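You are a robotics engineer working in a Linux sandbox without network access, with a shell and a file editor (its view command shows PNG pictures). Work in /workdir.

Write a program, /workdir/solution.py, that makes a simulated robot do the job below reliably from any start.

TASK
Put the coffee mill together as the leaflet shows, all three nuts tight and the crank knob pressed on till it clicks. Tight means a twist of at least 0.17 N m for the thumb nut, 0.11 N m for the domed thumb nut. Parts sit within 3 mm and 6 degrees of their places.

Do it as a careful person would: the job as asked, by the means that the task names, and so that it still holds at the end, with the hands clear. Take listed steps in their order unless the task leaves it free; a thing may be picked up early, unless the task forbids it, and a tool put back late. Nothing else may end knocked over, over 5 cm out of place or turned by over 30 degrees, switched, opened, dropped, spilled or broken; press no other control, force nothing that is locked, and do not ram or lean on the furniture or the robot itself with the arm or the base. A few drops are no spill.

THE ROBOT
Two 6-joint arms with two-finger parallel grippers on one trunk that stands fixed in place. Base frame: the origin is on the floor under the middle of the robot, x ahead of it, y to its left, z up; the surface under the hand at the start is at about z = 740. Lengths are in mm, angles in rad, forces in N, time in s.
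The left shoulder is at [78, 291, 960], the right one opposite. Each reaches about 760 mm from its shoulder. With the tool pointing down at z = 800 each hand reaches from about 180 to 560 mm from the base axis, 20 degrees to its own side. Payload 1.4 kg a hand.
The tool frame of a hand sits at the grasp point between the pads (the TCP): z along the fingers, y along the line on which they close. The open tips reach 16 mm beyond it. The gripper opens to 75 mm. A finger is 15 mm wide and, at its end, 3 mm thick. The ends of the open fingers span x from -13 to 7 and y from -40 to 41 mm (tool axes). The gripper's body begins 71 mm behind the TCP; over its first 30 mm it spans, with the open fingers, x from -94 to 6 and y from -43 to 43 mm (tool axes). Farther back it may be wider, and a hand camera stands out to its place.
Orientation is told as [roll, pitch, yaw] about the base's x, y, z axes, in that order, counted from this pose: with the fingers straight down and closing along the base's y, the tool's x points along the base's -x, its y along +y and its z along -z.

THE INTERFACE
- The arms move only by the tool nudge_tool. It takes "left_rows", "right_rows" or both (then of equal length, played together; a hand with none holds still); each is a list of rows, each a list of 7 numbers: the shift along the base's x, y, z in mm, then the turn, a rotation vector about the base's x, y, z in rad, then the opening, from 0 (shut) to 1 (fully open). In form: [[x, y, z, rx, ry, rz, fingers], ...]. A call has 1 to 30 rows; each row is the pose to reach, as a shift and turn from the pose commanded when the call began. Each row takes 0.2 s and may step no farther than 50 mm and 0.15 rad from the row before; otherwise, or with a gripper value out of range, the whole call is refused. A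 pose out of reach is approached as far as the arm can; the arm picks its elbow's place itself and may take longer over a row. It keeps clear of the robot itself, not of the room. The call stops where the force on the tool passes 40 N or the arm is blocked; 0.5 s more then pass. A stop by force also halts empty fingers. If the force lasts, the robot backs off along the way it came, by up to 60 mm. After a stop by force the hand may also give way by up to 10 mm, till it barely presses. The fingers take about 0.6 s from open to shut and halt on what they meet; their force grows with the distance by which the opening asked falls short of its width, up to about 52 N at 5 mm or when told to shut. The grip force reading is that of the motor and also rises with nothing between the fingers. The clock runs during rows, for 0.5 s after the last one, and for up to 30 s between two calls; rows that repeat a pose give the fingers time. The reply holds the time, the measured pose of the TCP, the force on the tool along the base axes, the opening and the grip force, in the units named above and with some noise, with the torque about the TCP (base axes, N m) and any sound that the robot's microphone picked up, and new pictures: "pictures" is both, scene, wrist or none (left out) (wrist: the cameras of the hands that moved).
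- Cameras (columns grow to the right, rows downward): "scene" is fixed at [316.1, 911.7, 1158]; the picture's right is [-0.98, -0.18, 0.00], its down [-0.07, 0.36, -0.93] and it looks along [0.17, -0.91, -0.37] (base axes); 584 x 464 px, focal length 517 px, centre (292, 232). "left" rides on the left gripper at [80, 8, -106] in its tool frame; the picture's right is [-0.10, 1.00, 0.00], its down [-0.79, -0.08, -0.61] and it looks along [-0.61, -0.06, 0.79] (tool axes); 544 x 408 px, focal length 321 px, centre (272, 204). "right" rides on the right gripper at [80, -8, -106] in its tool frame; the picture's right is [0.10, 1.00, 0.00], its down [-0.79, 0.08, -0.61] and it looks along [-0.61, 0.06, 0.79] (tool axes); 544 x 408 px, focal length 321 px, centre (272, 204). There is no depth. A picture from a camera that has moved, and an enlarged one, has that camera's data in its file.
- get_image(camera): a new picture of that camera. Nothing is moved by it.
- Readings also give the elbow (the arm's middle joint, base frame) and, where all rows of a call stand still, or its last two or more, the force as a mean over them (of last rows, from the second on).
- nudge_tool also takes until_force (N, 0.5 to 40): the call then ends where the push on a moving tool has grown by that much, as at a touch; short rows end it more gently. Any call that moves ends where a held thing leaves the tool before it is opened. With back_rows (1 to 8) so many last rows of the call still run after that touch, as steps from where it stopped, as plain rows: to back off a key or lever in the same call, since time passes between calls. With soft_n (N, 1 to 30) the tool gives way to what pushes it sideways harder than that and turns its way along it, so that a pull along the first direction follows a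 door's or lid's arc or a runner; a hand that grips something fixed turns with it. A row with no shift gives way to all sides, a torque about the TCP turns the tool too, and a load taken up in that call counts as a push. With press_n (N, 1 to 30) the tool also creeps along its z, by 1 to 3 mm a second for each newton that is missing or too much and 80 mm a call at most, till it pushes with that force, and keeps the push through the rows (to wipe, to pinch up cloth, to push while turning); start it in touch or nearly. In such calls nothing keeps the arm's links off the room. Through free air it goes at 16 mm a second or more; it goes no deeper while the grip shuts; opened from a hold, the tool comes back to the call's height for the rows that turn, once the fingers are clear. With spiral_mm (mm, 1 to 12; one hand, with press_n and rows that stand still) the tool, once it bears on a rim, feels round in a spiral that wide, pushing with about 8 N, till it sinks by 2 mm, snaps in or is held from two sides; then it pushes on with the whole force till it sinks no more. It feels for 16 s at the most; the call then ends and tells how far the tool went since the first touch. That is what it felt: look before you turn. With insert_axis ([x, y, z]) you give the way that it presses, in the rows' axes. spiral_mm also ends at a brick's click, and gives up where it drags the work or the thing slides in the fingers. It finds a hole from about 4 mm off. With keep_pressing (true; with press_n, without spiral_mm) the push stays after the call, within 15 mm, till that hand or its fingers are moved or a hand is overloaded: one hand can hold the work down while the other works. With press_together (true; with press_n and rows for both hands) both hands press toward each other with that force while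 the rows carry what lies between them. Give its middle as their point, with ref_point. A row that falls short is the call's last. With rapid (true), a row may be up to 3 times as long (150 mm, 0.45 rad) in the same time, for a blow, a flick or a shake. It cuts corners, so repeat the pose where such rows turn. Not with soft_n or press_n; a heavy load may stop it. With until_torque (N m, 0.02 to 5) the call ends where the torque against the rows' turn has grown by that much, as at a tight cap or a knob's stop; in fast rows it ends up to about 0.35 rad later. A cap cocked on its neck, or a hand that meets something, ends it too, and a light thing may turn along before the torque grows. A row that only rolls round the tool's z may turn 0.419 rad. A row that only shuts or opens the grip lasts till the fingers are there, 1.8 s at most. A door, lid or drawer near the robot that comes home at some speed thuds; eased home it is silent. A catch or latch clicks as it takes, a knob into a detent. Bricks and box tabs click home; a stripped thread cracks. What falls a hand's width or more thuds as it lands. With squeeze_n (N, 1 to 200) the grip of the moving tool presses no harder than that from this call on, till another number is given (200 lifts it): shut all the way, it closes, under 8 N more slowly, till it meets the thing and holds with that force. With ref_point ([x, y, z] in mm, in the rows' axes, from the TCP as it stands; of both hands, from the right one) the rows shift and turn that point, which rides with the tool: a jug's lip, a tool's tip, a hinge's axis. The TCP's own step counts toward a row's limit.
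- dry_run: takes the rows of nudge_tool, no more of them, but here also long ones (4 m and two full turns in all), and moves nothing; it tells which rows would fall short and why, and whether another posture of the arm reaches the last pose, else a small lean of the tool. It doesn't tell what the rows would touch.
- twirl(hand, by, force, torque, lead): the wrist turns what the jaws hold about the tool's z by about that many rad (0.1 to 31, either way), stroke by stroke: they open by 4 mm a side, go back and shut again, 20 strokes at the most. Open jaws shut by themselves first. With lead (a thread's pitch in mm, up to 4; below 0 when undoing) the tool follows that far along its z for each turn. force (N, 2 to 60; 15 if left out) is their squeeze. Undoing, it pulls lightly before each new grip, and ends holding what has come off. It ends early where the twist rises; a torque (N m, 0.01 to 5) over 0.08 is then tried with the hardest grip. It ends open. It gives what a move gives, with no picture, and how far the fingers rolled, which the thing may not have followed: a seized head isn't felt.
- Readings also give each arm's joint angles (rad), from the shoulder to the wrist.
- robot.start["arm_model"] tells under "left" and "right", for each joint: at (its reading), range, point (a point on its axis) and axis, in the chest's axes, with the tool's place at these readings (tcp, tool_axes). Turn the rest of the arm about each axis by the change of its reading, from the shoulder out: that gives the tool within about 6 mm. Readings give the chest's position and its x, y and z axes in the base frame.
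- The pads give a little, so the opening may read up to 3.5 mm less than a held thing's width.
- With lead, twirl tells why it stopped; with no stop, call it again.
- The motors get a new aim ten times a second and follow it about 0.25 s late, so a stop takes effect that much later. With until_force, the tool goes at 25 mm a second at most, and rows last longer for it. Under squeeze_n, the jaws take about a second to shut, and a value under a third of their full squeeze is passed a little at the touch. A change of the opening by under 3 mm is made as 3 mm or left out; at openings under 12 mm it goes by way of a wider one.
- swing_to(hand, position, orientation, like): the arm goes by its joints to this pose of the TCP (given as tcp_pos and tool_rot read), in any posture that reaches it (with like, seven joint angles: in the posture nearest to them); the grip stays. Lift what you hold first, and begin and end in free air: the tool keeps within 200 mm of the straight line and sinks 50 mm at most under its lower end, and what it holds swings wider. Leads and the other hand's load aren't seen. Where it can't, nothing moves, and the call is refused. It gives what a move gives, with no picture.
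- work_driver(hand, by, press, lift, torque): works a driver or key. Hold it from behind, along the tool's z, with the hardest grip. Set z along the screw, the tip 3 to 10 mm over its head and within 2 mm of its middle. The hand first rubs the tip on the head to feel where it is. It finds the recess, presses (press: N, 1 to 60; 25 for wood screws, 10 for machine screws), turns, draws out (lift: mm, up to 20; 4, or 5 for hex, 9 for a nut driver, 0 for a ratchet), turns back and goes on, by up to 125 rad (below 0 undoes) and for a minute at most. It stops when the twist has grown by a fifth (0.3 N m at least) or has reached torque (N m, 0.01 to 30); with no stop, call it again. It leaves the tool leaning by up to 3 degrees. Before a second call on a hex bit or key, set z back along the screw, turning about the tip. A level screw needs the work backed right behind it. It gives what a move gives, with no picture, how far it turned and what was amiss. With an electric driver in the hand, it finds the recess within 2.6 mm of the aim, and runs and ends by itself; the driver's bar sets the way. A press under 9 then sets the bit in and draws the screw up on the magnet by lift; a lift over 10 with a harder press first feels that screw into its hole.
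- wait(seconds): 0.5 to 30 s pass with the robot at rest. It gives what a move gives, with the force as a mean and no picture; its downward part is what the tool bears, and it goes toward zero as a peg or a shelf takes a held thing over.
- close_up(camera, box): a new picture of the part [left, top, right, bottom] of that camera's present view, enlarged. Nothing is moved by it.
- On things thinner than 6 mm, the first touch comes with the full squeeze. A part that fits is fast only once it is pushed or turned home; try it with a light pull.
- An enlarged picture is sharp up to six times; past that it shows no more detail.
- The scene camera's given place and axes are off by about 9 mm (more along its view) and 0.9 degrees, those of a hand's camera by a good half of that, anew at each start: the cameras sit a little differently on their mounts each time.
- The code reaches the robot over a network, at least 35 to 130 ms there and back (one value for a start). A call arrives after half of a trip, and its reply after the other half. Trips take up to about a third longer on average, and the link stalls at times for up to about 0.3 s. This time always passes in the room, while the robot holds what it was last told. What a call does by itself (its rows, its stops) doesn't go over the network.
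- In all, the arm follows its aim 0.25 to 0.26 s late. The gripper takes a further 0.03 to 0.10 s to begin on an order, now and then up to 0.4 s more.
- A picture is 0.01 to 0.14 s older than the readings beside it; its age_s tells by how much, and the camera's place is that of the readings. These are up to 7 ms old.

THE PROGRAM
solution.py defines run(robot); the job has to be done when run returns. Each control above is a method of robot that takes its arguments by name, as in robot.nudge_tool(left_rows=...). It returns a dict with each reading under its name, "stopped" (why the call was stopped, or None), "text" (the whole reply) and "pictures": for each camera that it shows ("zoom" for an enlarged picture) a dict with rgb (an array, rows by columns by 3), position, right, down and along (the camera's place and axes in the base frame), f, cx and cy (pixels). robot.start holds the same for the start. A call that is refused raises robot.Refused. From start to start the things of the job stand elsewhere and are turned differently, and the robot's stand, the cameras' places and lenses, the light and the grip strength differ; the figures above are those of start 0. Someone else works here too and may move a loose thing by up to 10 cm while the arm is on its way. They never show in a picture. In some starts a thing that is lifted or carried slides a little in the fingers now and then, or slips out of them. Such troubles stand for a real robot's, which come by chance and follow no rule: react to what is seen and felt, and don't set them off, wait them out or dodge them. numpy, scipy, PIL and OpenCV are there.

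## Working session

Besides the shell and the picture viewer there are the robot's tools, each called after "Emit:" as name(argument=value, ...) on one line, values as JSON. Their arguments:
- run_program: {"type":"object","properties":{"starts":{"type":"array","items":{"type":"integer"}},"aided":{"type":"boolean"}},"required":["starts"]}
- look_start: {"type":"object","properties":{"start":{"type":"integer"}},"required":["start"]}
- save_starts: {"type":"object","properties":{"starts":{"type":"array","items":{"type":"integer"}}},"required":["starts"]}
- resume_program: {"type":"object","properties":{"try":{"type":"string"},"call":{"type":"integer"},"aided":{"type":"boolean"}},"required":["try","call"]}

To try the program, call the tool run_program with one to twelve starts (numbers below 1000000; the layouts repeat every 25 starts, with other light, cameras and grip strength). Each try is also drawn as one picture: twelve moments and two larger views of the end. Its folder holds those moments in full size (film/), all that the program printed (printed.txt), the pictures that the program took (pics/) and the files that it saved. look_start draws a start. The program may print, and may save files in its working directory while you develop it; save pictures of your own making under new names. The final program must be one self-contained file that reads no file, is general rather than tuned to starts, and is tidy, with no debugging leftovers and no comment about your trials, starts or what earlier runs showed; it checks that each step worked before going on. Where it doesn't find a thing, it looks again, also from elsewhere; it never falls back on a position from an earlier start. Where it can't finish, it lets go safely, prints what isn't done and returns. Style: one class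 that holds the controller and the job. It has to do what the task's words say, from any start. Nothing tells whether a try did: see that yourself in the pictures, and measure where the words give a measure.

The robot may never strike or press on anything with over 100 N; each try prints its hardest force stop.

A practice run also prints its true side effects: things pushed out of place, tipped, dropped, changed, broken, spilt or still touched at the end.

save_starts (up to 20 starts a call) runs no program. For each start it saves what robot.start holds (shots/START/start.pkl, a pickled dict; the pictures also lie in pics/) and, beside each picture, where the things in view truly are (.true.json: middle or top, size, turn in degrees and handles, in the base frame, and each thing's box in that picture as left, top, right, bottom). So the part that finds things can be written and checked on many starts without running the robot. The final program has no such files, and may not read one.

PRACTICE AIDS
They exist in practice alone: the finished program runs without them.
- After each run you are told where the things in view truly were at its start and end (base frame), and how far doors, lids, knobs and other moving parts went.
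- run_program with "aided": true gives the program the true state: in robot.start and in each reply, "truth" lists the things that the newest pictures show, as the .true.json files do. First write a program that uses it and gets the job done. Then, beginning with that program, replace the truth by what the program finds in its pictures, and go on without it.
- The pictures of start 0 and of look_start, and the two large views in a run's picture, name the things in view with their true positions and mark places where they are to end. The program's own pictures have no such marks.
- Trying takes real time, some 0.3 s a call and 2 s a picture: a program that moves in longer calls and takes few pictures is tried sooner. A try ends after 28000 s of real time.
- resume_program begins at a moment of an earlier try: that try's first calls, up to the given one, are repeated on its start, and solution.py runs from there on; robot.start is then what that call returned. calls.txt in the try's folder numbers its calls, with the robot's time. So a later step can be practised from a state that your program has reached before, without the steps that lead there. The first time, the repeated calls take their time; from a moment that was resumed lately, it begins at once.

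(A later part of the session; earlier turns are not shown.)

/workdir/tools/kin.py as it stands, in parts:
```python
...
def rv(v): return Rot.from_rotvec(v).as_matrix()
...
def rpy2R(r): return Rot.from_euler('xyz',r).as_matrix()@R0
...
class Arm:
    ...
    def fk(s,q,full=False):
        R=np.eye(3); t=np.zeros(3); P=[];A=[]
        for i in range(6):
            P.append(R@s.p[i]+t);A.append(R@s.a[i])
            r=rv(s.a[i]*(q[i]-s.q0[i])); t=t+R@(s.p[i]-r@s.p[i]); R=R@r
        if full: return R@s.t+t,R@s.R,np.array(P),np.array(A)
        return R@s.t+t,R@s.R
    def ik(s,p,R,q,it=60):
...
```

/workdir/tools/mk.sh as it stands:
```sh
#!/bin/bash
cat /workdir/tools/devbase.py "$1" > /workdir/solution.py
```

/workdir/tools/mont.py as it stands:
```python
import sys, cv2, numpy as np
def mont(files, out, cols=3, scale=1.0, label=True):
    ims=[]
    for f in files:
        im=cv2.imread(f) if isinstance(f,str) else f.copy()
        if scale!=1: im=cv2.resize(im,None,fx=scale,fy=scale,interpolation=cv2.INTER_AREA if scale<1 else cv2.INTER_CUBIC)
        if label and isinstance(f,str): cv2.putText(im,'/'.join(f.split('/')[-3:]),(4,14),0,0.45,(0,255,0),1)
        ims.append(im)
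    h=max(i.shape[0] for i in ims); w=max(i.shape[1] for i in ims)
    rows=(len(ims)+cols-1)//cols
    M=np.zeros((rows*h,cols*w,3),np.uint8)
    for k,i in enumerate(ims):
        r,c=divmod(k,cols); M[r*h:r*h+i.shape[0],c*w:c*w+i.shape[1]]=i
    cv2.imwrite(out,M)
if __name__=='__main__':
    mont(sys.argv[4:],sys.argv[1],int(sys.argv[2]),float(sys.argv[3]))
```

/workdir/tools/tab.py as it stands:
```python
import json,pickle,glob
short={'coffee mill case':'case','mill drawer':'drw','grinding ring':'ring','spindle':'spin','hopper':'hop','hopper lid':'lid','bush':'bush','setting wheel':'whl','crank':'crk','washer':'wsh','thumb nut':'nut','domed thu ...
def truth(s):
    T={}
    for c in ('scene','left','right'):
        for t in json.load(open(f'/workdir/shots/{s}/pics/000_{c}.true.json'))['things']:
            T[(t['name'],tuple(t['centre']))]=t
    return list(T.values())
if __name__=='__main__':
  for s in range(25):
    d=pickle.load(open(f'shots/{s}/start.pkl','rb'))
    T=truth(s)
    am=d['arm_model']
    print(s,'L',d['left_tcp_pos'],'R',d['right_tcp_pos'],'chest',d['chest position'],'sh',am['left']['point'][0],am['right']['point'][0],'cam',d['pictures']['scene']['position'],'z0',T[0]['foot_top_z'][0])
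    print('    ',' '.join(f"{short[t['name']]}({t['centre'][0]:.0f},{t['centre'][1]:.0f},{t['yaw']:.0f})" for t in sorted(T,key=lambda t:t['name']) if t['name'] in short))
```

```bash
cd /workdir; ls runs/005_start12/pics | wc -l; ls runs/005_start12/pics | tail -3; cat > /tmp/a1.py <<'E'
import sys; sys.path.insert(0,'tools')
from kin import *
np.set_printoptions(precision=1,suppress=True,linewidth=170)
log=pickle.load(open('runs/005_start12/log.pkl','rb'))
st=log[0][2]; A=Arm(st['arm_model']['left'],st['chest position'])
p,R=A.fk(A.q0); qc=A.q0.copy(); qp=qc
for i,(n,k,r) in enumerate(log[1:]):
    row=np.array(k['left_rows'][-1]); p=p+row[:3]; R=rv(row[3:6])@R
    qn,e=A.ik(p,R,qc)
    q=np.array(r['left_joint angles'])[J]
    q2,_=A.ik(np.array(r['left_tcp_pos']),rpy2R(r['left_tool_rot']),q)
    t,Rc,P,Ax=A.fk(q2,True); Jm=np.r_[np.cross(Ax,t-P).T/1000,Ax.T]
    tau=Jm.T@np.r_[r['left_contact_force'],r['left_wrist_torque']]
    print(i+1,'dcmd',1000*(qn-qc),'dq',1000*(q2-qp),'lag',1000*(qn-q2),'tau',np.round(tau*10,1))
    qc=qn;qp=q2
E
python3 /tmp/a1.py
```

```text
54
074_left.png
075_left.json
075_left.png
1 dcmd [0. 0. 0. 0. 0. 0.] dq [ 0.4  0.5 -0.6  0.2  0.9  0.1] lag [-0.4 -0.5  0.6 -0.2 -0.9 -0.1] tau [-1.6  0.1 -0.1 -0.1  1.1 -0.6]
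2 dcmd [-14.1  34.7 -39.8   5.1  -0.  -14.1] dq [ -7.9  18.6 -19.    1.3  -0.4  -3.9] lag [ -6.6  15.6 -20.2   3.5  -0.5 -10.3] tau [ 3.   6.6 19.9 12.1 -0.8 -0.5]
3 dcmd [-1.4  3.5 -4.1  0.6 -0.  -1.4] dq [ 0.6  3.1 -3.5 -1.4  0.9 -1.4] lag [ -8.6  16.  -20.7   5.5  -1.4 -10.3] tau [ 3.7  7.2 22.7 14.  -1.2  0.2]
4 dcmd [-1.4  3.5 -4.1  0.6 -0.  -1.4] dq [-3.3  1.9 -6.7  0.8 -1.4 -3.3] lag [ -6.7  17.6 -18.1   5.3   0.1  -8.4] tau [ 3.9  6.6 22.1 13.7 -1.3 -0. ]
5 dcmd [-1.4  3.5 -4.1  0.6 -0.  -1.4] dq [-1.9  5.7 -6.2  0.5 -0.  -1.9] lag [ -6.1  15.4 -16.    5.4   0.1  -7.8] tau [ 5.7  6.7 23.2 14.6 -2.5 -0.2]
6 dcmd [ 1.3 -3.5  4.1 -0.6  0.   1.3] dq [-0.1  0.4 -0.8  0.5 -0.  -0.1] lag [ -4.6  11.5 -11.1   4.4   0.1  -6.3] tau [ 1.9  6.4 16.7  9.3 -0.7  0.2]
7 dcmd [ 1.4 -3.5  4.1 -0.6  0.   1.4] dq [ 0.3  0.2 -0.2  0.   0.   0.3] lag [-3.5  7.8 -6.8  3.7  0.1 -5.2] tau [ 3.4  0.8 10.5  8.8 -1.6  0.2]
8 dcmd [ 1.4 -3.5  4.1 -0.6  0.   1.4] dq [ 0.6 -1.1  1.  -1.7  0.9  0.6] lag [-2.8  5.5 -3.7  4.8 -0.8 -4.5] tau [-1.1 -1.8 -4.4 -2.5  0.2  0.4]
9 dcmd [ 1.4 -3.5  4.1 -0.6  0.   1.4] dq [0. 0. 0. 0. 0. 0.] lag [-1.4  2.   0.4  4.3 -0.8 -3.1] tau [-1.8 -1.9 -0.9  0.9  1.1 -0.2]
10 dcmd [ 1.4 -3.5  4.  -0.6  0.   1.4] dq [-0.3 -0.7  0.9 -0.5 -0.9 -0.3] lag [ 0.3 -0.7  3.5  4.2  0.1 -1.4] tau [ 0.1 -0.6 -7.4 -6.5 -0.4  0.8]
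11 dcmd [ 2.8 -7.   8.1 -1.1  0.   2.8] dq [ 3.   0.1  0.7 -0.3  0.9  1. ] lag [ 0.1 -7.8 10.9  3.5 -0.8  0.4] tau [ -1.1  -5.9 -16.5  -9.9  -0.1   0.9]
12 dcmd [ 2.8 -6.9  8.  -1.   0.   2.8] dq [ 1.3  0.7  5.5  1.4 -0.3  0.4] lag [  1.6 -15.5  13.4   1.1  -0.5   2.8] tau [ -1.9  -5.3 -19.5 -13.2   0.4   0.4]
13 dcmd [-2.9 -1.7  1.9 -0.2  0.  -2.9] dq [-0.3 -0.8  2.4  0.6  0.1 -0.3] lag [ -1.1 -16.4  12.9   0.3  -0.6   0.2] tau [  0.9  -4.5 -20.2 -14.2  -1.9   1.3]
14 dcmd [-2.9 -1.7  1.9 -0.2 -0.  -2.9] dq [-2.9  1.   1.5 -0.8 -0.9  0.1] lag [ -1.1 -19.1  13.2   0.8   0.3  -2.8] tau [ -2.2  -4.8 -19.3 -13.2   0.2   0.8]
15 dcmd [-2.9 -1.7  1.9 -0.2 -0.  -2.9] dq [-0.6 -0.3  0.4 -0.1  0.  -0.6] lag [ -3.5 -20.4  14.7   0.6   0.3  -5.2] tau [  1.3  -3.4 -19.1 -14.3  -2.1   1.7]
16 dcmd [-5.9 -3.3  3.8 -0.5 -0.  -5.9] dq [-1.  -3.6  5.7  0.5  1.  -1. ] lag [ -8.4 -20.1  12.7  -0.4  -0.7 -10.1] tau [  3.   -4.1 -20.  -14.4  -2.8   2.3]
17 dcmd [-5.9 -3.2  3.7 -0.5 -0.  -5.9] dq [-8.4 -4.7  6.3 -0.8 -0.4 -6.4] lag [ -5.9 -18.7  10.1  -0.   -0.3  -9.6] tau [  0.6  -5.8 -21.4 -14.   -1.9   1.8]
18 dcmd [-6.  -3.2  3.6 -0.4 -0.  -6. ] dq [-6.2 -0.4 -1.5  1.9  0.  -6.2] lag [ -5.7 -21.5  15.2  -2.3  -0.4  -9.4] tau [  1.2  -4.1 -20.9 -15.7  -2.6   2.4]
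19 dcmd [ 3.   1.6 -1.8  0.2 -0.   3. ] dq [ 0.2 -1.6  2.7 -1.   0.  -1.8] lag [ -2.9 -18.3  10.7  -1.1  -0.4  -4.6] tau [ -0.1  -4.2 -20.9 -15.1  -1.3   1.7]
20 dcmd [ 3.   1.6 -1.8  0.2  0.   3. ] dq [ 0.7 -0.   0.  -0.  -0.   0.7] lag [ -0.7 -16.7   8.9  -0.9  -0.4  -2.4] tau [ -1.6  -5.2 -20.7 -13.8  -0.5   1.4]
21 dcmd [ 5.9  3.2 -3.7  0.4  0.   5.9] dq [ 3.3 -0.3  0.4 -0.  -0.   1.3] lag [  2.  -13.1   4.9  -0.4  -0.4   2.3] tau [ -0.5  -1.5 -14.9 -11.7  -0.3   0.7]
22 dcmd [ 5.9  3.3 -3.7  0.5  0.   5.9] dq [ 1.7  0.1 -0.1  0.  -0.  -0.3] lag [ 6.2 -9.9  1.2  0.1 -0.4  8.5] tau [ -3.6  -3.9 -11.5  -6.6   1.5  -0.7]
23 dcmd [ 5.9  3.3 -3.8  0.5  0.   5.9] dq [ 6.1 -0.   0.4 -0.4 -0.   6.1] lag [ 6.  -6.6 -3.   0.9 -0.3  8.3] tau [-2.8 -1.1 -3.9 -2.2  1.5 -0.5]
24 dcmd [ 5.8  3.4 -3.9  0.5  0.   5.8] dq [ 3.6  0.8 -0.5 -0.3 -0.   3.6] lag [ 8.2 -4.  -6.3  1.7 -0.3 10.5] tau [-2.7  2.8  2.3 -0.5  2.  -1.2]
25 dcmd [-0.  -0.4  8.3 -8.   0.  -0. ] dq [ 4.1  0.6 -0.3 -0.3 -0.   4.1] lag [ 4.1 -5.   2.3 -6.  -0.2  6.4] tau [-0.5 -0.1 -6.4 -5.4  0.2 -0.1]
26 dcmd [-0.  -0.3  8.3 -8.  -0.  -0. ] dq [-0.3 -0.9  0.6 -7.7 -0.6  0.7] lag [ 4.4 -4.3 10.  -6.2  0.4  5.7] tau [ -2.1  -4.2 -11.5  -5.7   0.5   0.1]
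27 dcmd [-0.  -0.3  8.2 -8.  -0.   0. ] dq [-0.3  0.2  0.5 -3.8  0.4 -0.3] lag [  4.7  -4.8  17.7 -10.4   0.    6. ] tau [ -4.1  -4.9 -12.1  -5.9   2.3  -0.6]
28 dcmd [-0.  -0.2  8.2 -8.  -0.   0. ] dq [ 0.9 -0.1 13.1 -8.5  0.1  0.9] lag [ 3.8 -4.8 12.8 -9.8 -0.1  5.1] tau [ -1.8  -4.7 -15.   -9.    0.3   0.2]
29 dcmd [-0.   0.2 -8.1  7.9 -0.  -0. ] dq [-0.1  1.2 -1.4  0.2  0.  -0.1] lag [ 3.9 -5.9  6.  -2.1 -0.1  5.2] tau [-3.4 -0.7 -7.7 -6.2  2.  -0.8]
30 dcmd [-0.   0.3 -8.2  8.  -0.   0. ] dq [ 0.1 -1.2  1.   0.2  0.   0.1] lag [ 3.8 -4.4 -3.2  5.7 -0.1  5.1] tau [-2.   1.1 -2.2 -3.5  1.5 -0.4]
31 dcmd [-0.   0.3 -8.3  8.  -0.   0. ] dq [ 0.2  0.2  0.4  6.1  0.2 -0.9] lag [  3.7  -4.3 -11.9   7.6  -0.2   6. ] tau [ 0.6  5.6 12.   4.9  1.1 -1.1]
32 dcmd [-0.   0.4 -8.4  8.  -0.   0. ] dq [-0.1 -0.2 -0.6  5.3  0.1  0.9] lag [  3.8  -3.7 -19.6  10.3  -0.3   5.1] tau [ 1.2  6.1 12.2  4.8  0.4 -1.2]
33 dcmd [-0.   0.4 -8.4  8.  -0.   0. ] dq [  0.6   0.9 -12.2   9.4   0.8   0.6] lag [  3.2  -4.2 -15.9   8.9  -1.2   4.5] tau [ 0.6  6.9 15.4  7.3  1.  -1.2]
34 dcmd [ -62.1  181.1 -224.5   43.2   -0.1  -62.1] dq [ -55.8  160.8 -219.3   30.9   -0.   -43.8] lag [ -3.2  16.1 -21.2  21.1  -1.2 -13.8] tau [ 0.5  6.7 18.2 11.8  0.3 -0.4]
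35 dcmd [  62.1 -181.1  224.4  -43.1    0.1   62.1] dq [  53.5 -151.8  187.    -5.9   -0.7   32.6] lag [  5.4 -13.2  16.2 -16.1  -0.5  15.7] tau [ -2.4  -6.1 -16.8  -9.5   1.1   0. ]
36 dcmd [-155.4  -71.    78.8   -8.4   -0.2 -155.4] dq [-145.7  -69.9   82.5  -17.     2.6 -113.7] lag [ -4.3 -14.3  12.5  -7.4  -3.2 -26. ] tau [  1.6  -5.1 -18.6 -11.   -2.3   1.8]
37 dcmd [155.4  71.  -78.8   8.4   0.2 155.4] dq [149.   40.5 -47.8   1.8  -2.4 108. ] lag [  2.2  16.2 -18.5  -0.8  -0.6  21.4] tau [ 0.9  6.8 21.4 13.2  1.5 -1.8]
38 dcmd [-182.5  302.8  -54.4 -226.6 -174.1 -213.5] dq [-175.4  300.3  -51.3 -223.8 -158.8 -177.9] lag [ -5.   18.6 -21.5  -3.7 -16.  -14.2] tau [ 3.7  9.5 24.5 16.2  0.8 -0.2]
39 dcmd [ 346.8 -425.   205.3   20.3  263.1  241.9] dq [ 342.6 -395.5  170.2    9.4  238.2  223.9] lag [ -0.8 -10.8  13.6   7.3   9.    3.8] tau [ -1.8  -3.2 -18.4 -15.1   0.3   0.2]
40 dcmd [-270.1  647.3 -579.5  317.6 -156.8  262.3] dq [-268.6  615.5 -540.9  308.4 -137.6  258.2] lag [ -2.3  21.  -25.   16.5 -10.2   8. ] tau [ 4.6 11.8 27.4 19.1  2.5 -3.5]
41 dcmd [   -4.1  -239.1   354.9  -263.8   -90.  -1157.6] dq [   -2.   -193.5   317.4  -240.    -93.4 -1142.2] lag [ -4.4 -24.6  12.4  -7.3  -6.8  -7.4] tau [  2.3  -3.3 -22.  -18.2  -1.1  -0.3]
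42 dcmd [ 290.7 -108.8 -192.5  297.5  318.   947. ] dq [ 279.9 -123.2 -146.7  280.1  298.3  921.9] lag [  6.4 -10.2 -33.4  10.1  12.9  17.7] tau [-2.  10.2  6.7 -3.1  0.8 -0.7]
43 dcmd [-237.7 -175.1  274.8 -240.3 -263.8  -62.5] dq [-230.4 -168.6  231.2 -223.3 -235.7  -37.1] lag [ -1.  -16.7  10.2  -6.9 -15.2  -7.6] tau [ -1.6  -5.9 -20.5 -13.1  -0.9   2. ]
44 dcmd [ 266.3 -161.   404.7 -402.8  308.  -193.3] dq [ 258.8 -155.6  400.4 -400.1  280.4 -196. ] lag [  6.5 -22.2  14.5  -9.6  12.3  -4.9] tau [ -1.7  -4.3 -20.6 -14.5   0.9   1. ]
45 dcmd [-218.2  173.2 -461.9  524.3 -239.3   17.1] dq [-209.   137.8 -427.6  503.9 -217.1    2.2] lag [ -2.7  13.2 -19.9  10.7  -9.9  10. ] tau [ 2.2  7.8 25.5 15.6  1.2 -1.3]
46 dcmd [  -15.9   -90.2   402.9  -545.2   -78.9 -1039.6] dq [  -15.6   -58.4   371.8  -525.5   -81.1 -1020.6] lag [ -3.  -18.6  11.2  -8.9  -7.7  -9. ] tau [  2.4  -2.7 -18.5 -13.9  -1.   -1. ]
47 dcmd [  98.4  329.  -667.9  664.   116.5  581.5] dq [  88.8  274.1 -604.5  631.1   98.6  537.4] lag [  6.6  36.3 -52.2  24.   10.2  35.1] tau [-3.2  5.7 18.7 12.6  0.5 -0.5]
48 dcmd [-177.    30.2   66.   -21.1 -116.6   -3. ] dq [-173.4   35.1   35.7  -16.9  -98.    17.2] lag [  3.   31.4 -22.   19.8  -8.4  14.9] tau [-2.9 -5.5 -3.6  1.5  2.5 -0.5]
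49 dcmd [ -80.9 -344.2  651.9 -649.4 -123.  -508.1] dq [ -80.3 -308.5  646.1 -646.7 -126.2 -498.5] lag [  2.3  -4.2 -16.1  17.   -5.2   5.3] tau [  1.5  -3.8 -19.6 -14.1  -0.6  -0.8]
50 dcmd [ 118.9 -257.2  123.2  -11.   203.2  603.9] dq [ 111.6 -261.8  118.4  -26.4  186.1  586.1] lag [  9.7   0.4 -11.2  32.5  11.9  23.1] tau [ -3.8  -5.1 -18.2 -12.1   2.2  -1.5]
51 dcmd [ 105.5  533.8 -657.3  525.5   96.5 1184.4] dq [ 112.5  516.6 -639.6  536.1  131.1 1184.3] lag [  2.7  17.6 -29.   21.9 -22.6  23.1] tau [-1.5 10.3 27.5 17.7  3.8 -3.9]
52 dcmd [   70.4  -526.5   449.1  -169.9    12.2 -1048.1] dq [   67.9  -516.9   437.3  -168.2     1.  -1029.1] lag [  5.1   8.  -17.1  20.2 -11.4   4.1] tau [ -1.1  -3.4 -15.1  -9.5   1.2   0.7]
53 dcmd [ 103.1  -13.2  102.5 -204.   150.1 1089.6] dq [ 111.4    0.2   83.5 -185.2  145.5 1080.7] lag [-3.1 -5.4  1.9  1.5 -6.9 12.9] tau [ -1.2  -7.  -18.4  -9.7   0.4   0.5]
54 dcmd [ -321.5  -126.3   119.6   -39.6  -346.8 -1827. ] dq [ -322.1  -131.    131.    -70.5  -348.4 -1816.8] lag [-2.6 -0.7 -9.6 32.4 -5.3  2.8] tau [  1.8  -6.1 -19.5 -13.   -0.8  -0.6]
55 dcmd [ 230.1  143.4  -53.3  -23.9  271.5 1510.3] dq [ 229.3  128.9  -29.1  -18.   271.9 1492.8] lag [ -1.8  13.8 -33.8  26.5  -5.6  20.2] tau [-2.1  5.7 20.2 12.8  1.7 -2.9]
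56 dcmd [ -113.2   368.6  -255.5    -3.3  -268.8 -1644.7] dq [ -115.3   357.4  -247.2   -11.2  -271.1 -1627.5] lag [  0.3  25.  -42.1  34.4  -3.3   3. ] tau [ 4.1  7.7 24.2 15.9 -2.3  2.9]
57 dcmd [  93.1  306.8 -418.5  312.9  259.6 1575. ] dq [  91.4  306.6 -421.9  318.1  257.4 1558.2] lag [  1.9  25.3 -38.7  29.2  -1.   19.9] tau [-3.8  8.2 26.6 20.2  1.7 -3.5]
58 dcmd [ 107.1 -314.9  255.    -3.8   27.6 -755.3] dq [ 103.5 -287.9  232.3   -1.1   20.6 -738.4] lag [  5.6  -1.7 -16.1  26.5   6.    3. ] tau [  2.2  -4.5 -19.1 -13.6  -0.8   0.5]
59 dcmd [-360.2   83.6  -25.3  -59.7 -325.1  763.6] dq [-347.1   66.4  -34.7  -49.  -296.   745.3] lag [ -7.5  15.5  -6.7  15.8 -23.1  21.3] tau [ 1.3 -7.2 -8.8 -2.2 -1.1  0.1]
60 dcmd [ 124.8 -101.8   99.5  -78.4  144.2  -14.4] dq [118.9 -77.   98.2 -75.4 121.6   2.3] lag [-1.6 -9.3 -5.4 12.8 -0.5  4.7] tau [ -1.2  -6.9 -19.7 -12.2  -1.6   1.9]
61 dcmd [  60.2  204.4 -365.7  280.    14.6  351.7] dq [  58.8  174.  -334.7  267.3   16.9  338. ] lag [ -0.2  21.1 -36.4  25.5  -2.7  18.4] tau [-1.5  8.2 25.3 18.3  2.8 -4. ]
```

```bash
cd /workdir; python3 tools/mont.py viz/m1.png 3 1 $(ls runs/005_start12/pics/*left.png | sed -n 2,7p); ls runs/005_start12/pics/*left.png | xargs -n1 basename | tr '\n' ' '
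```

```text
000_left.png 043_left.png 044_left.png 046_left.png 047_left.png 049_left.png 050_left.png 051_left.png 053_left.png 054_left.png 055_left.png 057_left.png 058_left.png 059_left.png 061_left.png 062_left.png 064_left.png 065_left.png 067_left.png 068_left.png 070_left.png 071_left.png 073_left.png 074_left.png 075_left.png 
```

View /workdir/viz/m1.png

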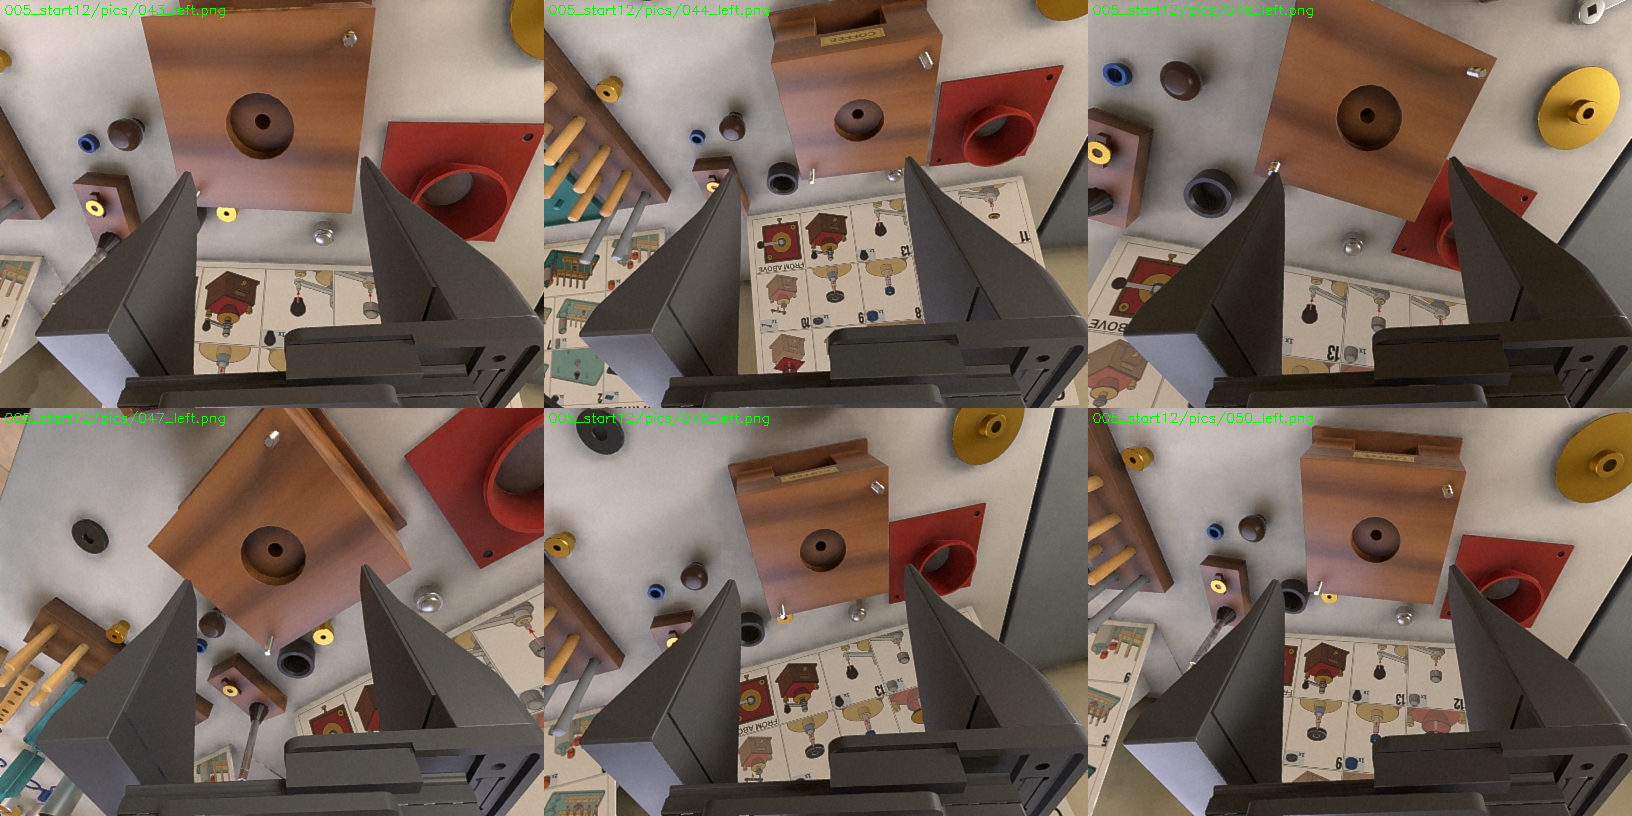

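```bash
cd /workdir; cat > /tmp/a2.py <<'E'
import sys,json; sys.path.insert(0,'tools')
from kin import *
from scipy.optimize import least_squares
np.set_printoptions(precision=2,suppress=True,linewidth=170)
def cam(f):
    c=json.load(open(f)); return np.array(c['position']),np.array([c['right'],c['down'],c['along']]).T,c['f'],np.array([c['cx'],c['cy']])
t,R,f,c=cam('runs/004_start1/pics/011_zoom.json')
def proj(X,x):
    Y=(X-t-x[:3])@(rv(x[3:6])@R); return Y[:,:2]/Y[:,2:]*f+c
# object axes: yaw 81 -> local x = world y ; world front corner = (-x,-y) = local (-1,+1)
Ro=rv([0,0,np.radians(81)]); o=np.array([531,86,740])
def pts(x):
    a,h,b,s=x[6:10]
    P=[(a,a,h),(-a,a,h),(-a,-a,h),(a,-a,h),(73,73,b),(-73,73,b),(-73,-73,b),(-73,73,0),(-73,-73,0),(-a,a,b),(-a,-a,b),(a,a,b),(s,s,h),(s,s,108),(-s,-s,h),(-s,-s,108),(0,0,h)]
    return np.array(P)@Ro.T+o
uv=np.array([(88,96),(198,211),(525,163),(388,57),(71,273),(188,428),(545,358),(189,450),(545,379),(199,412),(519,352),(93,283),(128,99),(127,57),(480,152),(480,108),(298,127)])
r=least_squares(lambda x:(proj(pts(x),x)-uv).ravel(),np.r_[np.zeros(6),65,88,10,53])
print(r.x, np.degrees(r.x[3:6])); print(r.fun.reshape(-1,2).T)
x=r.x; tc=t+x[:3]; Rc=rv(x[3:6])@R
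def back(fn,uv,n,d):
    _,_,f,c=cam(fn); v=Rc@np.r_[(np.array(uv)-c)/f,1]; n=np.array(n,float); return tc+v*(d-n@tc)/(n@v)
fn='runs/004_start1/pics/011_zoom.json'
ny=Ro[:,1]
for p in[(117,215),(119,311),(166,271),(168,373),(198,243),(198,309),(89,124),(91,183)]: print(p,(back(fn,p,ny,ny@o+x[6])-o)@Ro)
for p in[(240,127),(356,127)]: print(p,(back(fn,p,[0,0,1],740+x[7])-o)@Ro)
def prof(fn,cxy,pts,name):
    # points on the left/right outline: (u_left,u_right,v)
    n=np.r_[np.array(cxy)-tc[:2],0]; n/=np.linalg.norm(n)
    print(name,end=': ')
    for ul,ur,v in pts:
        a=back(fn,(ul,v),n,n[:2]@cxy); b=back(fn,(ur,v),n,n[:2]@cxy); print('(r %.2f z %.2f)'%(np.linalg.norm(a-b)/2,(a[2]+b[2])/2-740),end=' ')
    print()
P='runs/004_start1/pics/%03d_zoom.json'
prof(P%14,(437,-56),[(157,438,154),(186,409,148),(204,389,168),(159,437,280)],'ring')
prof(P%15,(349,-121),[(183,378,174),(250,310,172),(186,379,251),(214,354,285),(216,354,345)],'nut')
prof(P%16,(456,-169),[(140,443,216),(240,342,216),(244,337,222),(138,443,272)],'wheel')
prof(P%18,(541,-49),[(140,215,160),(94,258,200),(97,255,238),(125,218,300),(123,220,310),(123,219,322)],'knob')
prof(P%17,(441,258),[(328,403,133),(345,384,131),(329,404,170),(231,502,174)],'lid')
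prof(P%13,(680,-116),[(376,393,30),(375,392,74),(364,392,76),(362,390,104),(360,389,108),(343,374,278),(334,381,278),(312,392,326),(315,388,334)],'spindle')
prof(P%13,(629,-107),[(194,254,332),(212,236,332),(194,254,340)],'washer')
print('stand',[back(P%13,p,[0,0,1],740+25) for p in[(124,339),(207,405),(456,352)]],[back(P%13,p,[0,0,1],740) for p in[(120,412),(450,421)]])
print('rail',[back(P%13,p,[0,0,1],740+33) for p in[(179,345),(188,354),(267,341),(256,332)]])
print('drawer',[back(P%12,p,[0,0,1],740+46) for p in[(174,236),(187,249),(471,174),(456,163)]],[back(P%12,p,[0,0,1],740+40) for p in[(60,103),(283,52),(181,234),(413,175),(79,105),(266,62)]],[back(P%12,p,[0,0,1],740) for p in[(196,429),(476,347),(69,246)]])
E
python3 /tmp/a2.py
```

```text
[ -1.92 -15.84  -3.2    0.02  -0.02  -0.    65.49  89.46   9.01  52.59] [ 0.92 -0.91 -0.17]
[[ 0.31 -1.37  1.16 -4.74  0.81 -0.67  0.54 -1.26 -0.31  0.97  0.16  1.34  0.53  0.36 -0.04  1.29  0.83]
 [-0.08 -0.63 -3.14  0.51  0.74 -0.74  0.55 -0.51  0.6   2.46  1.83 -5.23  2.79  1.07  1.12 -1.04 -0.34]]
(117, 215) [30.51 65.49 50.78]
(119, 311) [31.62 65.49  8.47]
(166, 271) [-29.77  65.49  51.4 ]
(168, 373) [-29.53  65.49   9.11]
(198, 243) [-66.48  65.49  77.37]
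(198, 309) [-65.31  65.49  51.19]
(89, 124) [65.72 65.49 77.28]
(91, 183) [65.66 65.49 51.48]
(240, 127) [ 8.36 21.32 89.46]
(356, 127) [ -8.7  -20.6   89.46]
ring: (r 22.10 z 20.94) (r 17.53 z 22.01) (r 14.57 z 18.44) (r 22.09 z -1.76) 
nut: (r 11.20 z 19.91) (r 3.45 z 20.19) (r 11.15 z 9.48) (r 8.11 z 4.83) (r 8.03 z -3.42) 
wheel: (r 18.19 z 3.79) (r 6.12 z 3.79) (r 5.59 z 2.94) (r 18.38 z -4.14) 
knob: (r 6.96 z 30.99) (r 15.28 z 22.68) (r 14.77 z 14.74) (r 8.74 z 1.62) (r 9.13 z -0.50) (r 9.04 z -3.06) 
lid: (r 11.04 z 22.22) (r 5.74 z 22.88) (r 11.09 z 10.27) (r 40.08 z 8.95) 
spindle: (r 2.69 z 135.80) (r 2.71 z 120.41) (r 4.47 z 119.51) (r 4.49 z 109.55) (r 4.66 z 108.07) (r 5.13 z 45.51) (r 7.78 z 45.46) (r 13.35 z 27.13) (r 12.20 z 24.08) 
washer: (r 9.88 z 34.27) (r 3.95 z 34.27) (r 9.89 z 31.30) 
stand [array([610.6 , -81.17, 765.  ]), array([ 602.32, -130.34,  765.  ]), array([ 700.76, -147.31,  765.  ])] [array([606.84, -85.71, 740.  ]), array([ 699.31, -149.49,  740.  ])]
rail [array([ 612.44, -105.58,  773.  ]), array([ 610.53, -111.93,  773.  ]), array([ 639.72, -118.82,  773.  ]), array([ 641.32, -112.1 ,  773.  ])]
drawer [array([334.36,  37.09, 786.  ]), array([334.59,  29.7 , 786.  ]), array([404.05,  30.88, 786.  ]), array([403.55,  37.93, 786.  ])] [array([339.57, 130.39, 780.  ]), array([398.27, 130.58, 780.  ]), array([339.9 ,  48.47, 780.  ]), array([397.24,  48.66, 780.  ]), array([343.17, 126.84, 780.  ]), array([392.21, 127.03, 780.  ])] [array([334.37,  31.45, 740.  ]), array([404.36,  32.45, 740.  ]), array([339.37, 132.05, 740.  ])]
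```

```bash
cd /workdir
cat > tools/vis.py <<'E'
import numpy as np, cv2, json
from types import SimpleNamespace as NS
from scipy.spatial.transform import Rotation as Rot
def rv(v): return Rot.from_rotvec(v).as_matrix()
def lg(R): return Rot.from_matrix(R).as_rotvec()
def pose(p=(0,0,0),R=np.eye(3)):
    T=np.eye(4); T[:3,:3]=R; T[:3,3]=p; return T
def inv(T): return pose(-T[:3,:3].T@T[:3,3],T[:3,:3].T)
def app(T,P): return np.asarray(P,float)@T[:3,:3].T+T[:3,3]
def rz(a): return rv([0,0,a])
def box(x0,x1,y0,y1,z0,z1): return NS(kind='box',lo=np.array([x0,y0,z0],float),hi=np.array([x1,y1,z1],float))
def lathe(prof,at=(0,0,0),R=np.eye(3),rings=None):
    prof=np.array(prof,float); return NS(kind='lathe',r=prof[:,0],z=prof[:,1],T=pose(at,R),rings=range(len(prof)) if rings is None else rings)
def within(pr,P,e):
    if pr.kind=='box': return ((P>pr.lo-e)&(P<pr.hi+e)).all(-1)
    Q=(P-pr.T[:3,3])@pr.T[:3,:3]; z=Q[...,2]
    return (z>pr.z[0]-e)&(z<pr.z[-1]+e)&(np.hypot(Q[...,0],Q[...,1])<np.interp(z,pr.z,pr.r)+e)
def solid(sh,P,e=.15):
    m=np.zeros(P.shape[:-1],bool)
    for pr in sh.add: m|=within(pr,P,-e)
    for pr in sh.cut: m&=~within(pr,P,e)
    return m
def seg(a,b,step):
    L=np.linalg.norm(b-a); n=int(round(L/step))
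    if n<1: return np.zeros((0,3)),np.zeros((0,3))
    return a+(b-a)*((np.arange(n)+.5)/n)[:,None],np.tile((b-a)/L,(n,1))
def edges(sh,eye,step,counts=None):
    out=[]
    for pr in sh.add+sh.cut:
        if pr.kind=='box':
            for k in range(3):
                for i in(pr.lo,pr.hi):
                    for j in(pr.lo,pr.hi):
                        a=pr.lo.copy(); a[(k+1)%3]=i[(k+1)%3]; a[(k+2)%3]=j[(k+2)%3]; b=a.copy(); b[k]=pr.hi[k]; out.append(seg(a,b,step))
        else:
            e=app(inv(pr.T),eye); d=np.hypot(*e[:2]); az=np.arctan2(e[1],e[0]); loc=[]
            for i in pr.rings:
                n=max(12,int(2*np.pi*pr.r[i]/step)); a=az+np.arange(n)*2*np.pi/n; c,s=np.cos(a),np.sin(a)
                loc.append((np.c_[pr.r[i]*c,pr.r[i]*s,np.full(n,pr.z[i])],np.c_[-s,c,0*c]))
            if any(pr is q for q in sh.add):
              for i in range(len(pr.r)-1):
                dz=pr.z[i+1]-pr.z[i]
                if dz<.5: continue
                k=(pr.r[i]+(pr.r[i+1]-pr.r[i])/dz*(e[2]-pr.z[i]))/max(d,1e-6)
                if abs(k)<1:
                    for a in(az+np.arccos(k),az-np.arccos(k)):
                        u=np.array([np.cos(a),np.sin(a)]); loc.append(seg(np.r_[u*pr.r[i],pr.z[i]],np.r_[u*pr.r[i+1],pr.z[i+1]],step))
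            out+=[(app(pr.T,P),D@pr.T[:3,:3].T) for P,D in loc]
    return np.concatenate([o[0] for o in out]),np.concatenate([o[1] for o in out])
MARCH=np.r_[.6,1.2,2,np.arange(3,150,2.5)]
def hidden(P,eye,sh,T):
    Ti=inv(T); P=app(Ti,P); u=app(Ti,eye)-P; L=np.linalg.norm(u,axis=1); u/=L[:,None]
    s=((sh.mid-P)*u).sum(1); near=np.linalg.norm(P+u*s[:,None]-sh.mid,axis=1)<sh.rad
    near&=(s+sh.rad>0)&(s-sh.rad<L)
    out=np.zeros(len(P),bool)
    if near.any():
        d=np.maximum(s[near]-sh.rad,0)[:,None]+MARCH[MARCH<2*sh.rad]
        out[near]=solid(sh,P[near,None]+u[near,None]*d[...,None]).any(1)
    return out
def shape(add,cut=()):
    sh=NS(add=list(add),cut=list(cut)); P,_=edges(sh,np.array([0,0,1e4]),3); sh.lo,sh.hi=P.min(0),P.max(0); sh.mid=(sh.lo+sh.hi)/2; sh.rad=np.linalg.norm(P-sh.mid,axis=1).max()+1; return sh
def tube(r,z0,z1,at=(0,0,0),**k): return lathe([(r,z0),(r,z1)],at,**k)
def mkview(p,rgb=None):
    rgb=p['rgb'] if rgb is None else rgb
    img=cv2.GaussianBlur(np.sqrt(rgb.astype(np.float32)*255+400),(0,0),.7)
    return NS(rgb=rgb,img=img,f=p['f'],c=np.array([p['cx'],p['cy']]),T=pose(p['position'],Rot.from_matrix(np.array([p['right'],p['down'],p['along']]).T).as_matrix()),mask=None)
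def loadview(fn): return mkview(json.load(open(fn[:-4]+'.json')),cv2.imread(fn)[...,::-1].copy())
def proj(v,P):
    Y=(P-v.T[:3,3])@v.T[:3,:3]; return Y[...,:2]/np.maximum(Y[...,2:],1)*v.f+v.c
def ray(v,uv): 
    uv=np.asarray(uv,float); return np.concatenate([(uv-v.c)/v.f,np.ones(uv.shape[:-1]+(1,))],-1)@v.T[:3,:3].T
def onplane(v,uv,z):
    d=ray(v,uv); return v.T[:3,3]+d*((z-v.T[2,3])/d[...,2])[...,None]
def outline(v,sh,T,others=(),px=5):
    eye=v.T[:3,3]; step=px*np.linalg.norm(app(T,sh.mid)-eye)/v.f
    P,D=edges(sh,app(inv(T),eye),step); W=app(T,P); uv=proj(v,W); h,w=v.img.shape[:2]
    ok=(uv[:,0]>2)&(uv[:,0]<w-3)&(uv[:,1]>2)&(uv[:,1]<h-3)
    if v.mask is not None: ok[ok]=v.mask[uv[ok,1].astype(int),uv[ok,0].astype(int)]==0
    for s2,T2 in[(sh,T),*others]: ok[ok]=~hidden(W[ok],eye,s2,T2)
    tg=proj(v,W+.05*D@T[:3,:3].T)-uv; L=np.linalg.norm(tg,axis=1)+1e-9; ok&=L>.05*px/step*.15
    tg/=L[:,None]
    return P[ok],uv[ok],np.c_[-tg[ok,1],tg[ok,0]]
def sample(img,uv):
    uv=(uv-.5).astype(np.float32); return cv2.remap(img,uv[...,0],uv[...,1],cv2.INTER_LINEAR,borderMode=cv2.BORDER_REPLICATE)
def search(v,uv,n,w,keep=3):
    s=np.arange(-w-2,w+3); tg=np.c_[n[:,1],-n[:,0]]
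    pr=sum(sample(v.img,uv[:,None]+n[:,None]*s[:,None]+k*tg[:,None]) for k in(-1.5,0,1.5))/3
    g=np.linalg.norm(pr[:,2:]-pr[:,:-2],axis=2)/2; a,b,c=g[:,:-2],g[:,1:-1],g[:,2:]
    st=np.where((b>a)&(b>=c),b,0); off=s[2:-2]+.5*(a-c)/np.minimum(a-2*b+c,-1e-6)*(st>0)
    i=np.argsort(-st,1)[:,:keep]; return np.take_along_axis(off,i,1),np.take_along_axis(st,i,1)
def pick(off,st,now,sig):
    like=np.clip((st-1.)/8,0,1)**.7/(1+((off-now[:,None])/sig)**2)**2
    i=like.argmax(1)[:,None]; return np.take_along_axis(off,i,1)[:,0],np.take_along_axis(like,i,1)[:,0]
def draw(v,items,scale=1):
    im=cv2.resize(v.rgb[...,::-1],None,fx=scale,fy=scale,interpolation=cv2.INTER_CUBIC).copy()
    for k,(sh,T) in enumerate(items):
        _,uv,_=outline(v,sh,T,items[:k]+items[k+1:],px=5/scale)
        for p in uv*scale: cv2.circle(im,(int(p[0]*16-8),int(p[1]*16-8)),10,(0,255,0),-1,cv2.LINE_AA,4)
    return im
RX=rv([np.pi/2,0,0])
DIM=dict(ca=65,ch=89,cb=9,cs=53,rr=22.6,rd=14,ch_r=5.5,ow=30.5,oh=51,
 ring_i=14.5,ring_c=17.5,nut_z=12,lid_z=10,lid_r=5.7,bush_i=5.6,wh_i=5.8,hp=4,hr0=24,hr1=38,hri=35,hh=40,hs=53,hhr=4,hin=20,dome_z=16,dome_r=10,
 ck_l=85,ck_h=10,ck_w=6,ck_t=5,ck_r=9,ck_z=6,ck_p=4)
def models(D):
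    D=NS(**D); M={}
    M['coffee mill case']=shape([box(-73,73,-73,73,0,D.cb),box(-D.ca,D.ca,-D.ca,D.ca,D.cb,D.ch)]+[tube(3,D.ch,108,(k*D.cs,k*D.cs,0)) for k in(1,-1)],
        [box(-D.ow,D.ow,-D.ca,32,D.cb,D.oh),tube(D.rr,D.ch-D.rd,D.ch),tube(D.ch_r,D.ch-D.rd-20,D.ch-D.rd)])
    M['grinding ring']=shape([tube(22,0,24)],[lathe([(D.ring_i,0),(D.ring_i,21),(D.ring_c,24)])])
    M['thumb nut']=shape([lathe([(8,0),(8,D.nut_z),(11,D.nut_z+.01),(11,24)])],[tube(3.4,0,24)])
    M['hopper lid']=shape([lathe([(34,0),(34,6),(40,6.01),(40,D.lid_z),(11,D.lid_z+.01),(11,22)])],[tube(D.lid_r,0,22)])
    M['bush']=shape([tube(9,0,10)],[tube(D.bush_i,0,10)])
    M['setting wheel']=shape([tube(18,0,8)],[tube(D.wh_i,0,8)])
    M['washer']=shape([tube(10,0,3)],[tube(3.7,0,3)])
    M['crank knob']=shape([lathe([(9,0),(9,4),(14.7,18),(15,26),(7,33.5)],rings=[0])])
    M['domed thumb nut']=shape([lathe([(12,0),(12,D.dome_z),(D.dome_r,D.dome_z+.01),(8,20),(4,22.5),(0,23)],rings=[0,1,2])])
    M['hopper']=shape([box(-63,63,-63,63,0,D.hp),lathe([(D.hr0,D.hp),(D.hr1,D.hh)])],[lathe([(D.hin,0),(D.hri,D.hh)])]+[tube(D.hhr,0,D.hp,(k*D.hs,k*D.hs,0)) for k in(1,-1)])
    M['spindle']=shape([lathe([(5,0),(5,17),(13.4,17.01),(7.8,37),(5,37.01),(5,102)]),box(-3.5,3.5,-3.5,3.5,102,113),tube(3,113,130)])
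    M['mill drawer']=shape([box(-29.5,29.5,-33,62,0,40),box(-35,35,-40,-33,0,46),lathe([(5,40),(4,50),(9,54),(9,62)],(0,0,22),RX)],[box(-25.5,25.5,-33,58,4,40)])
    M['crank']=shape([tube(11,0,D.ck_h,(-41.5,0,0)),box(-32,D.ck_l-41.5-7,-D.ck_w,D.ck_w,0,D.ck_t),lathe([(D.ck_r,0),(D.ck_r,D.ck_z),(D.ck_p,D.ck_z+.01),(D.ck_p,21)],(D.ck_l-41.5,0,0))],[box(-45.4,-37.6,-3.9,3.9,0,D.ck_h)])
    return M
def truepose(t): return pose([*t['centre'][:2],t['foot_top_z'][0]],rz(np.radians(t['yaw'])))
E
cat > /tmp/a3.py <<'E'
import sys,pickle,glob; sys.path.insert(0,'tools')
from vis import *; from mont import mont; from tab import truth
M=models(DIM); items=[(M[t['name']],truepose(t)) for t in truth(12) if t['name'] in M]
fs=sorted(glob.glob('runs/005_start12/pics/*left.png'))
mont([draw(loadview(f),items,1.5) for f in [fs[0],fs[1],fs[2],fs[4]]],'viz/m1.png',2)
E
time python3 /tmp/a3.py
```

```text
real	0m0.725s
user	0m0.716s
sys	0m0.077s
```

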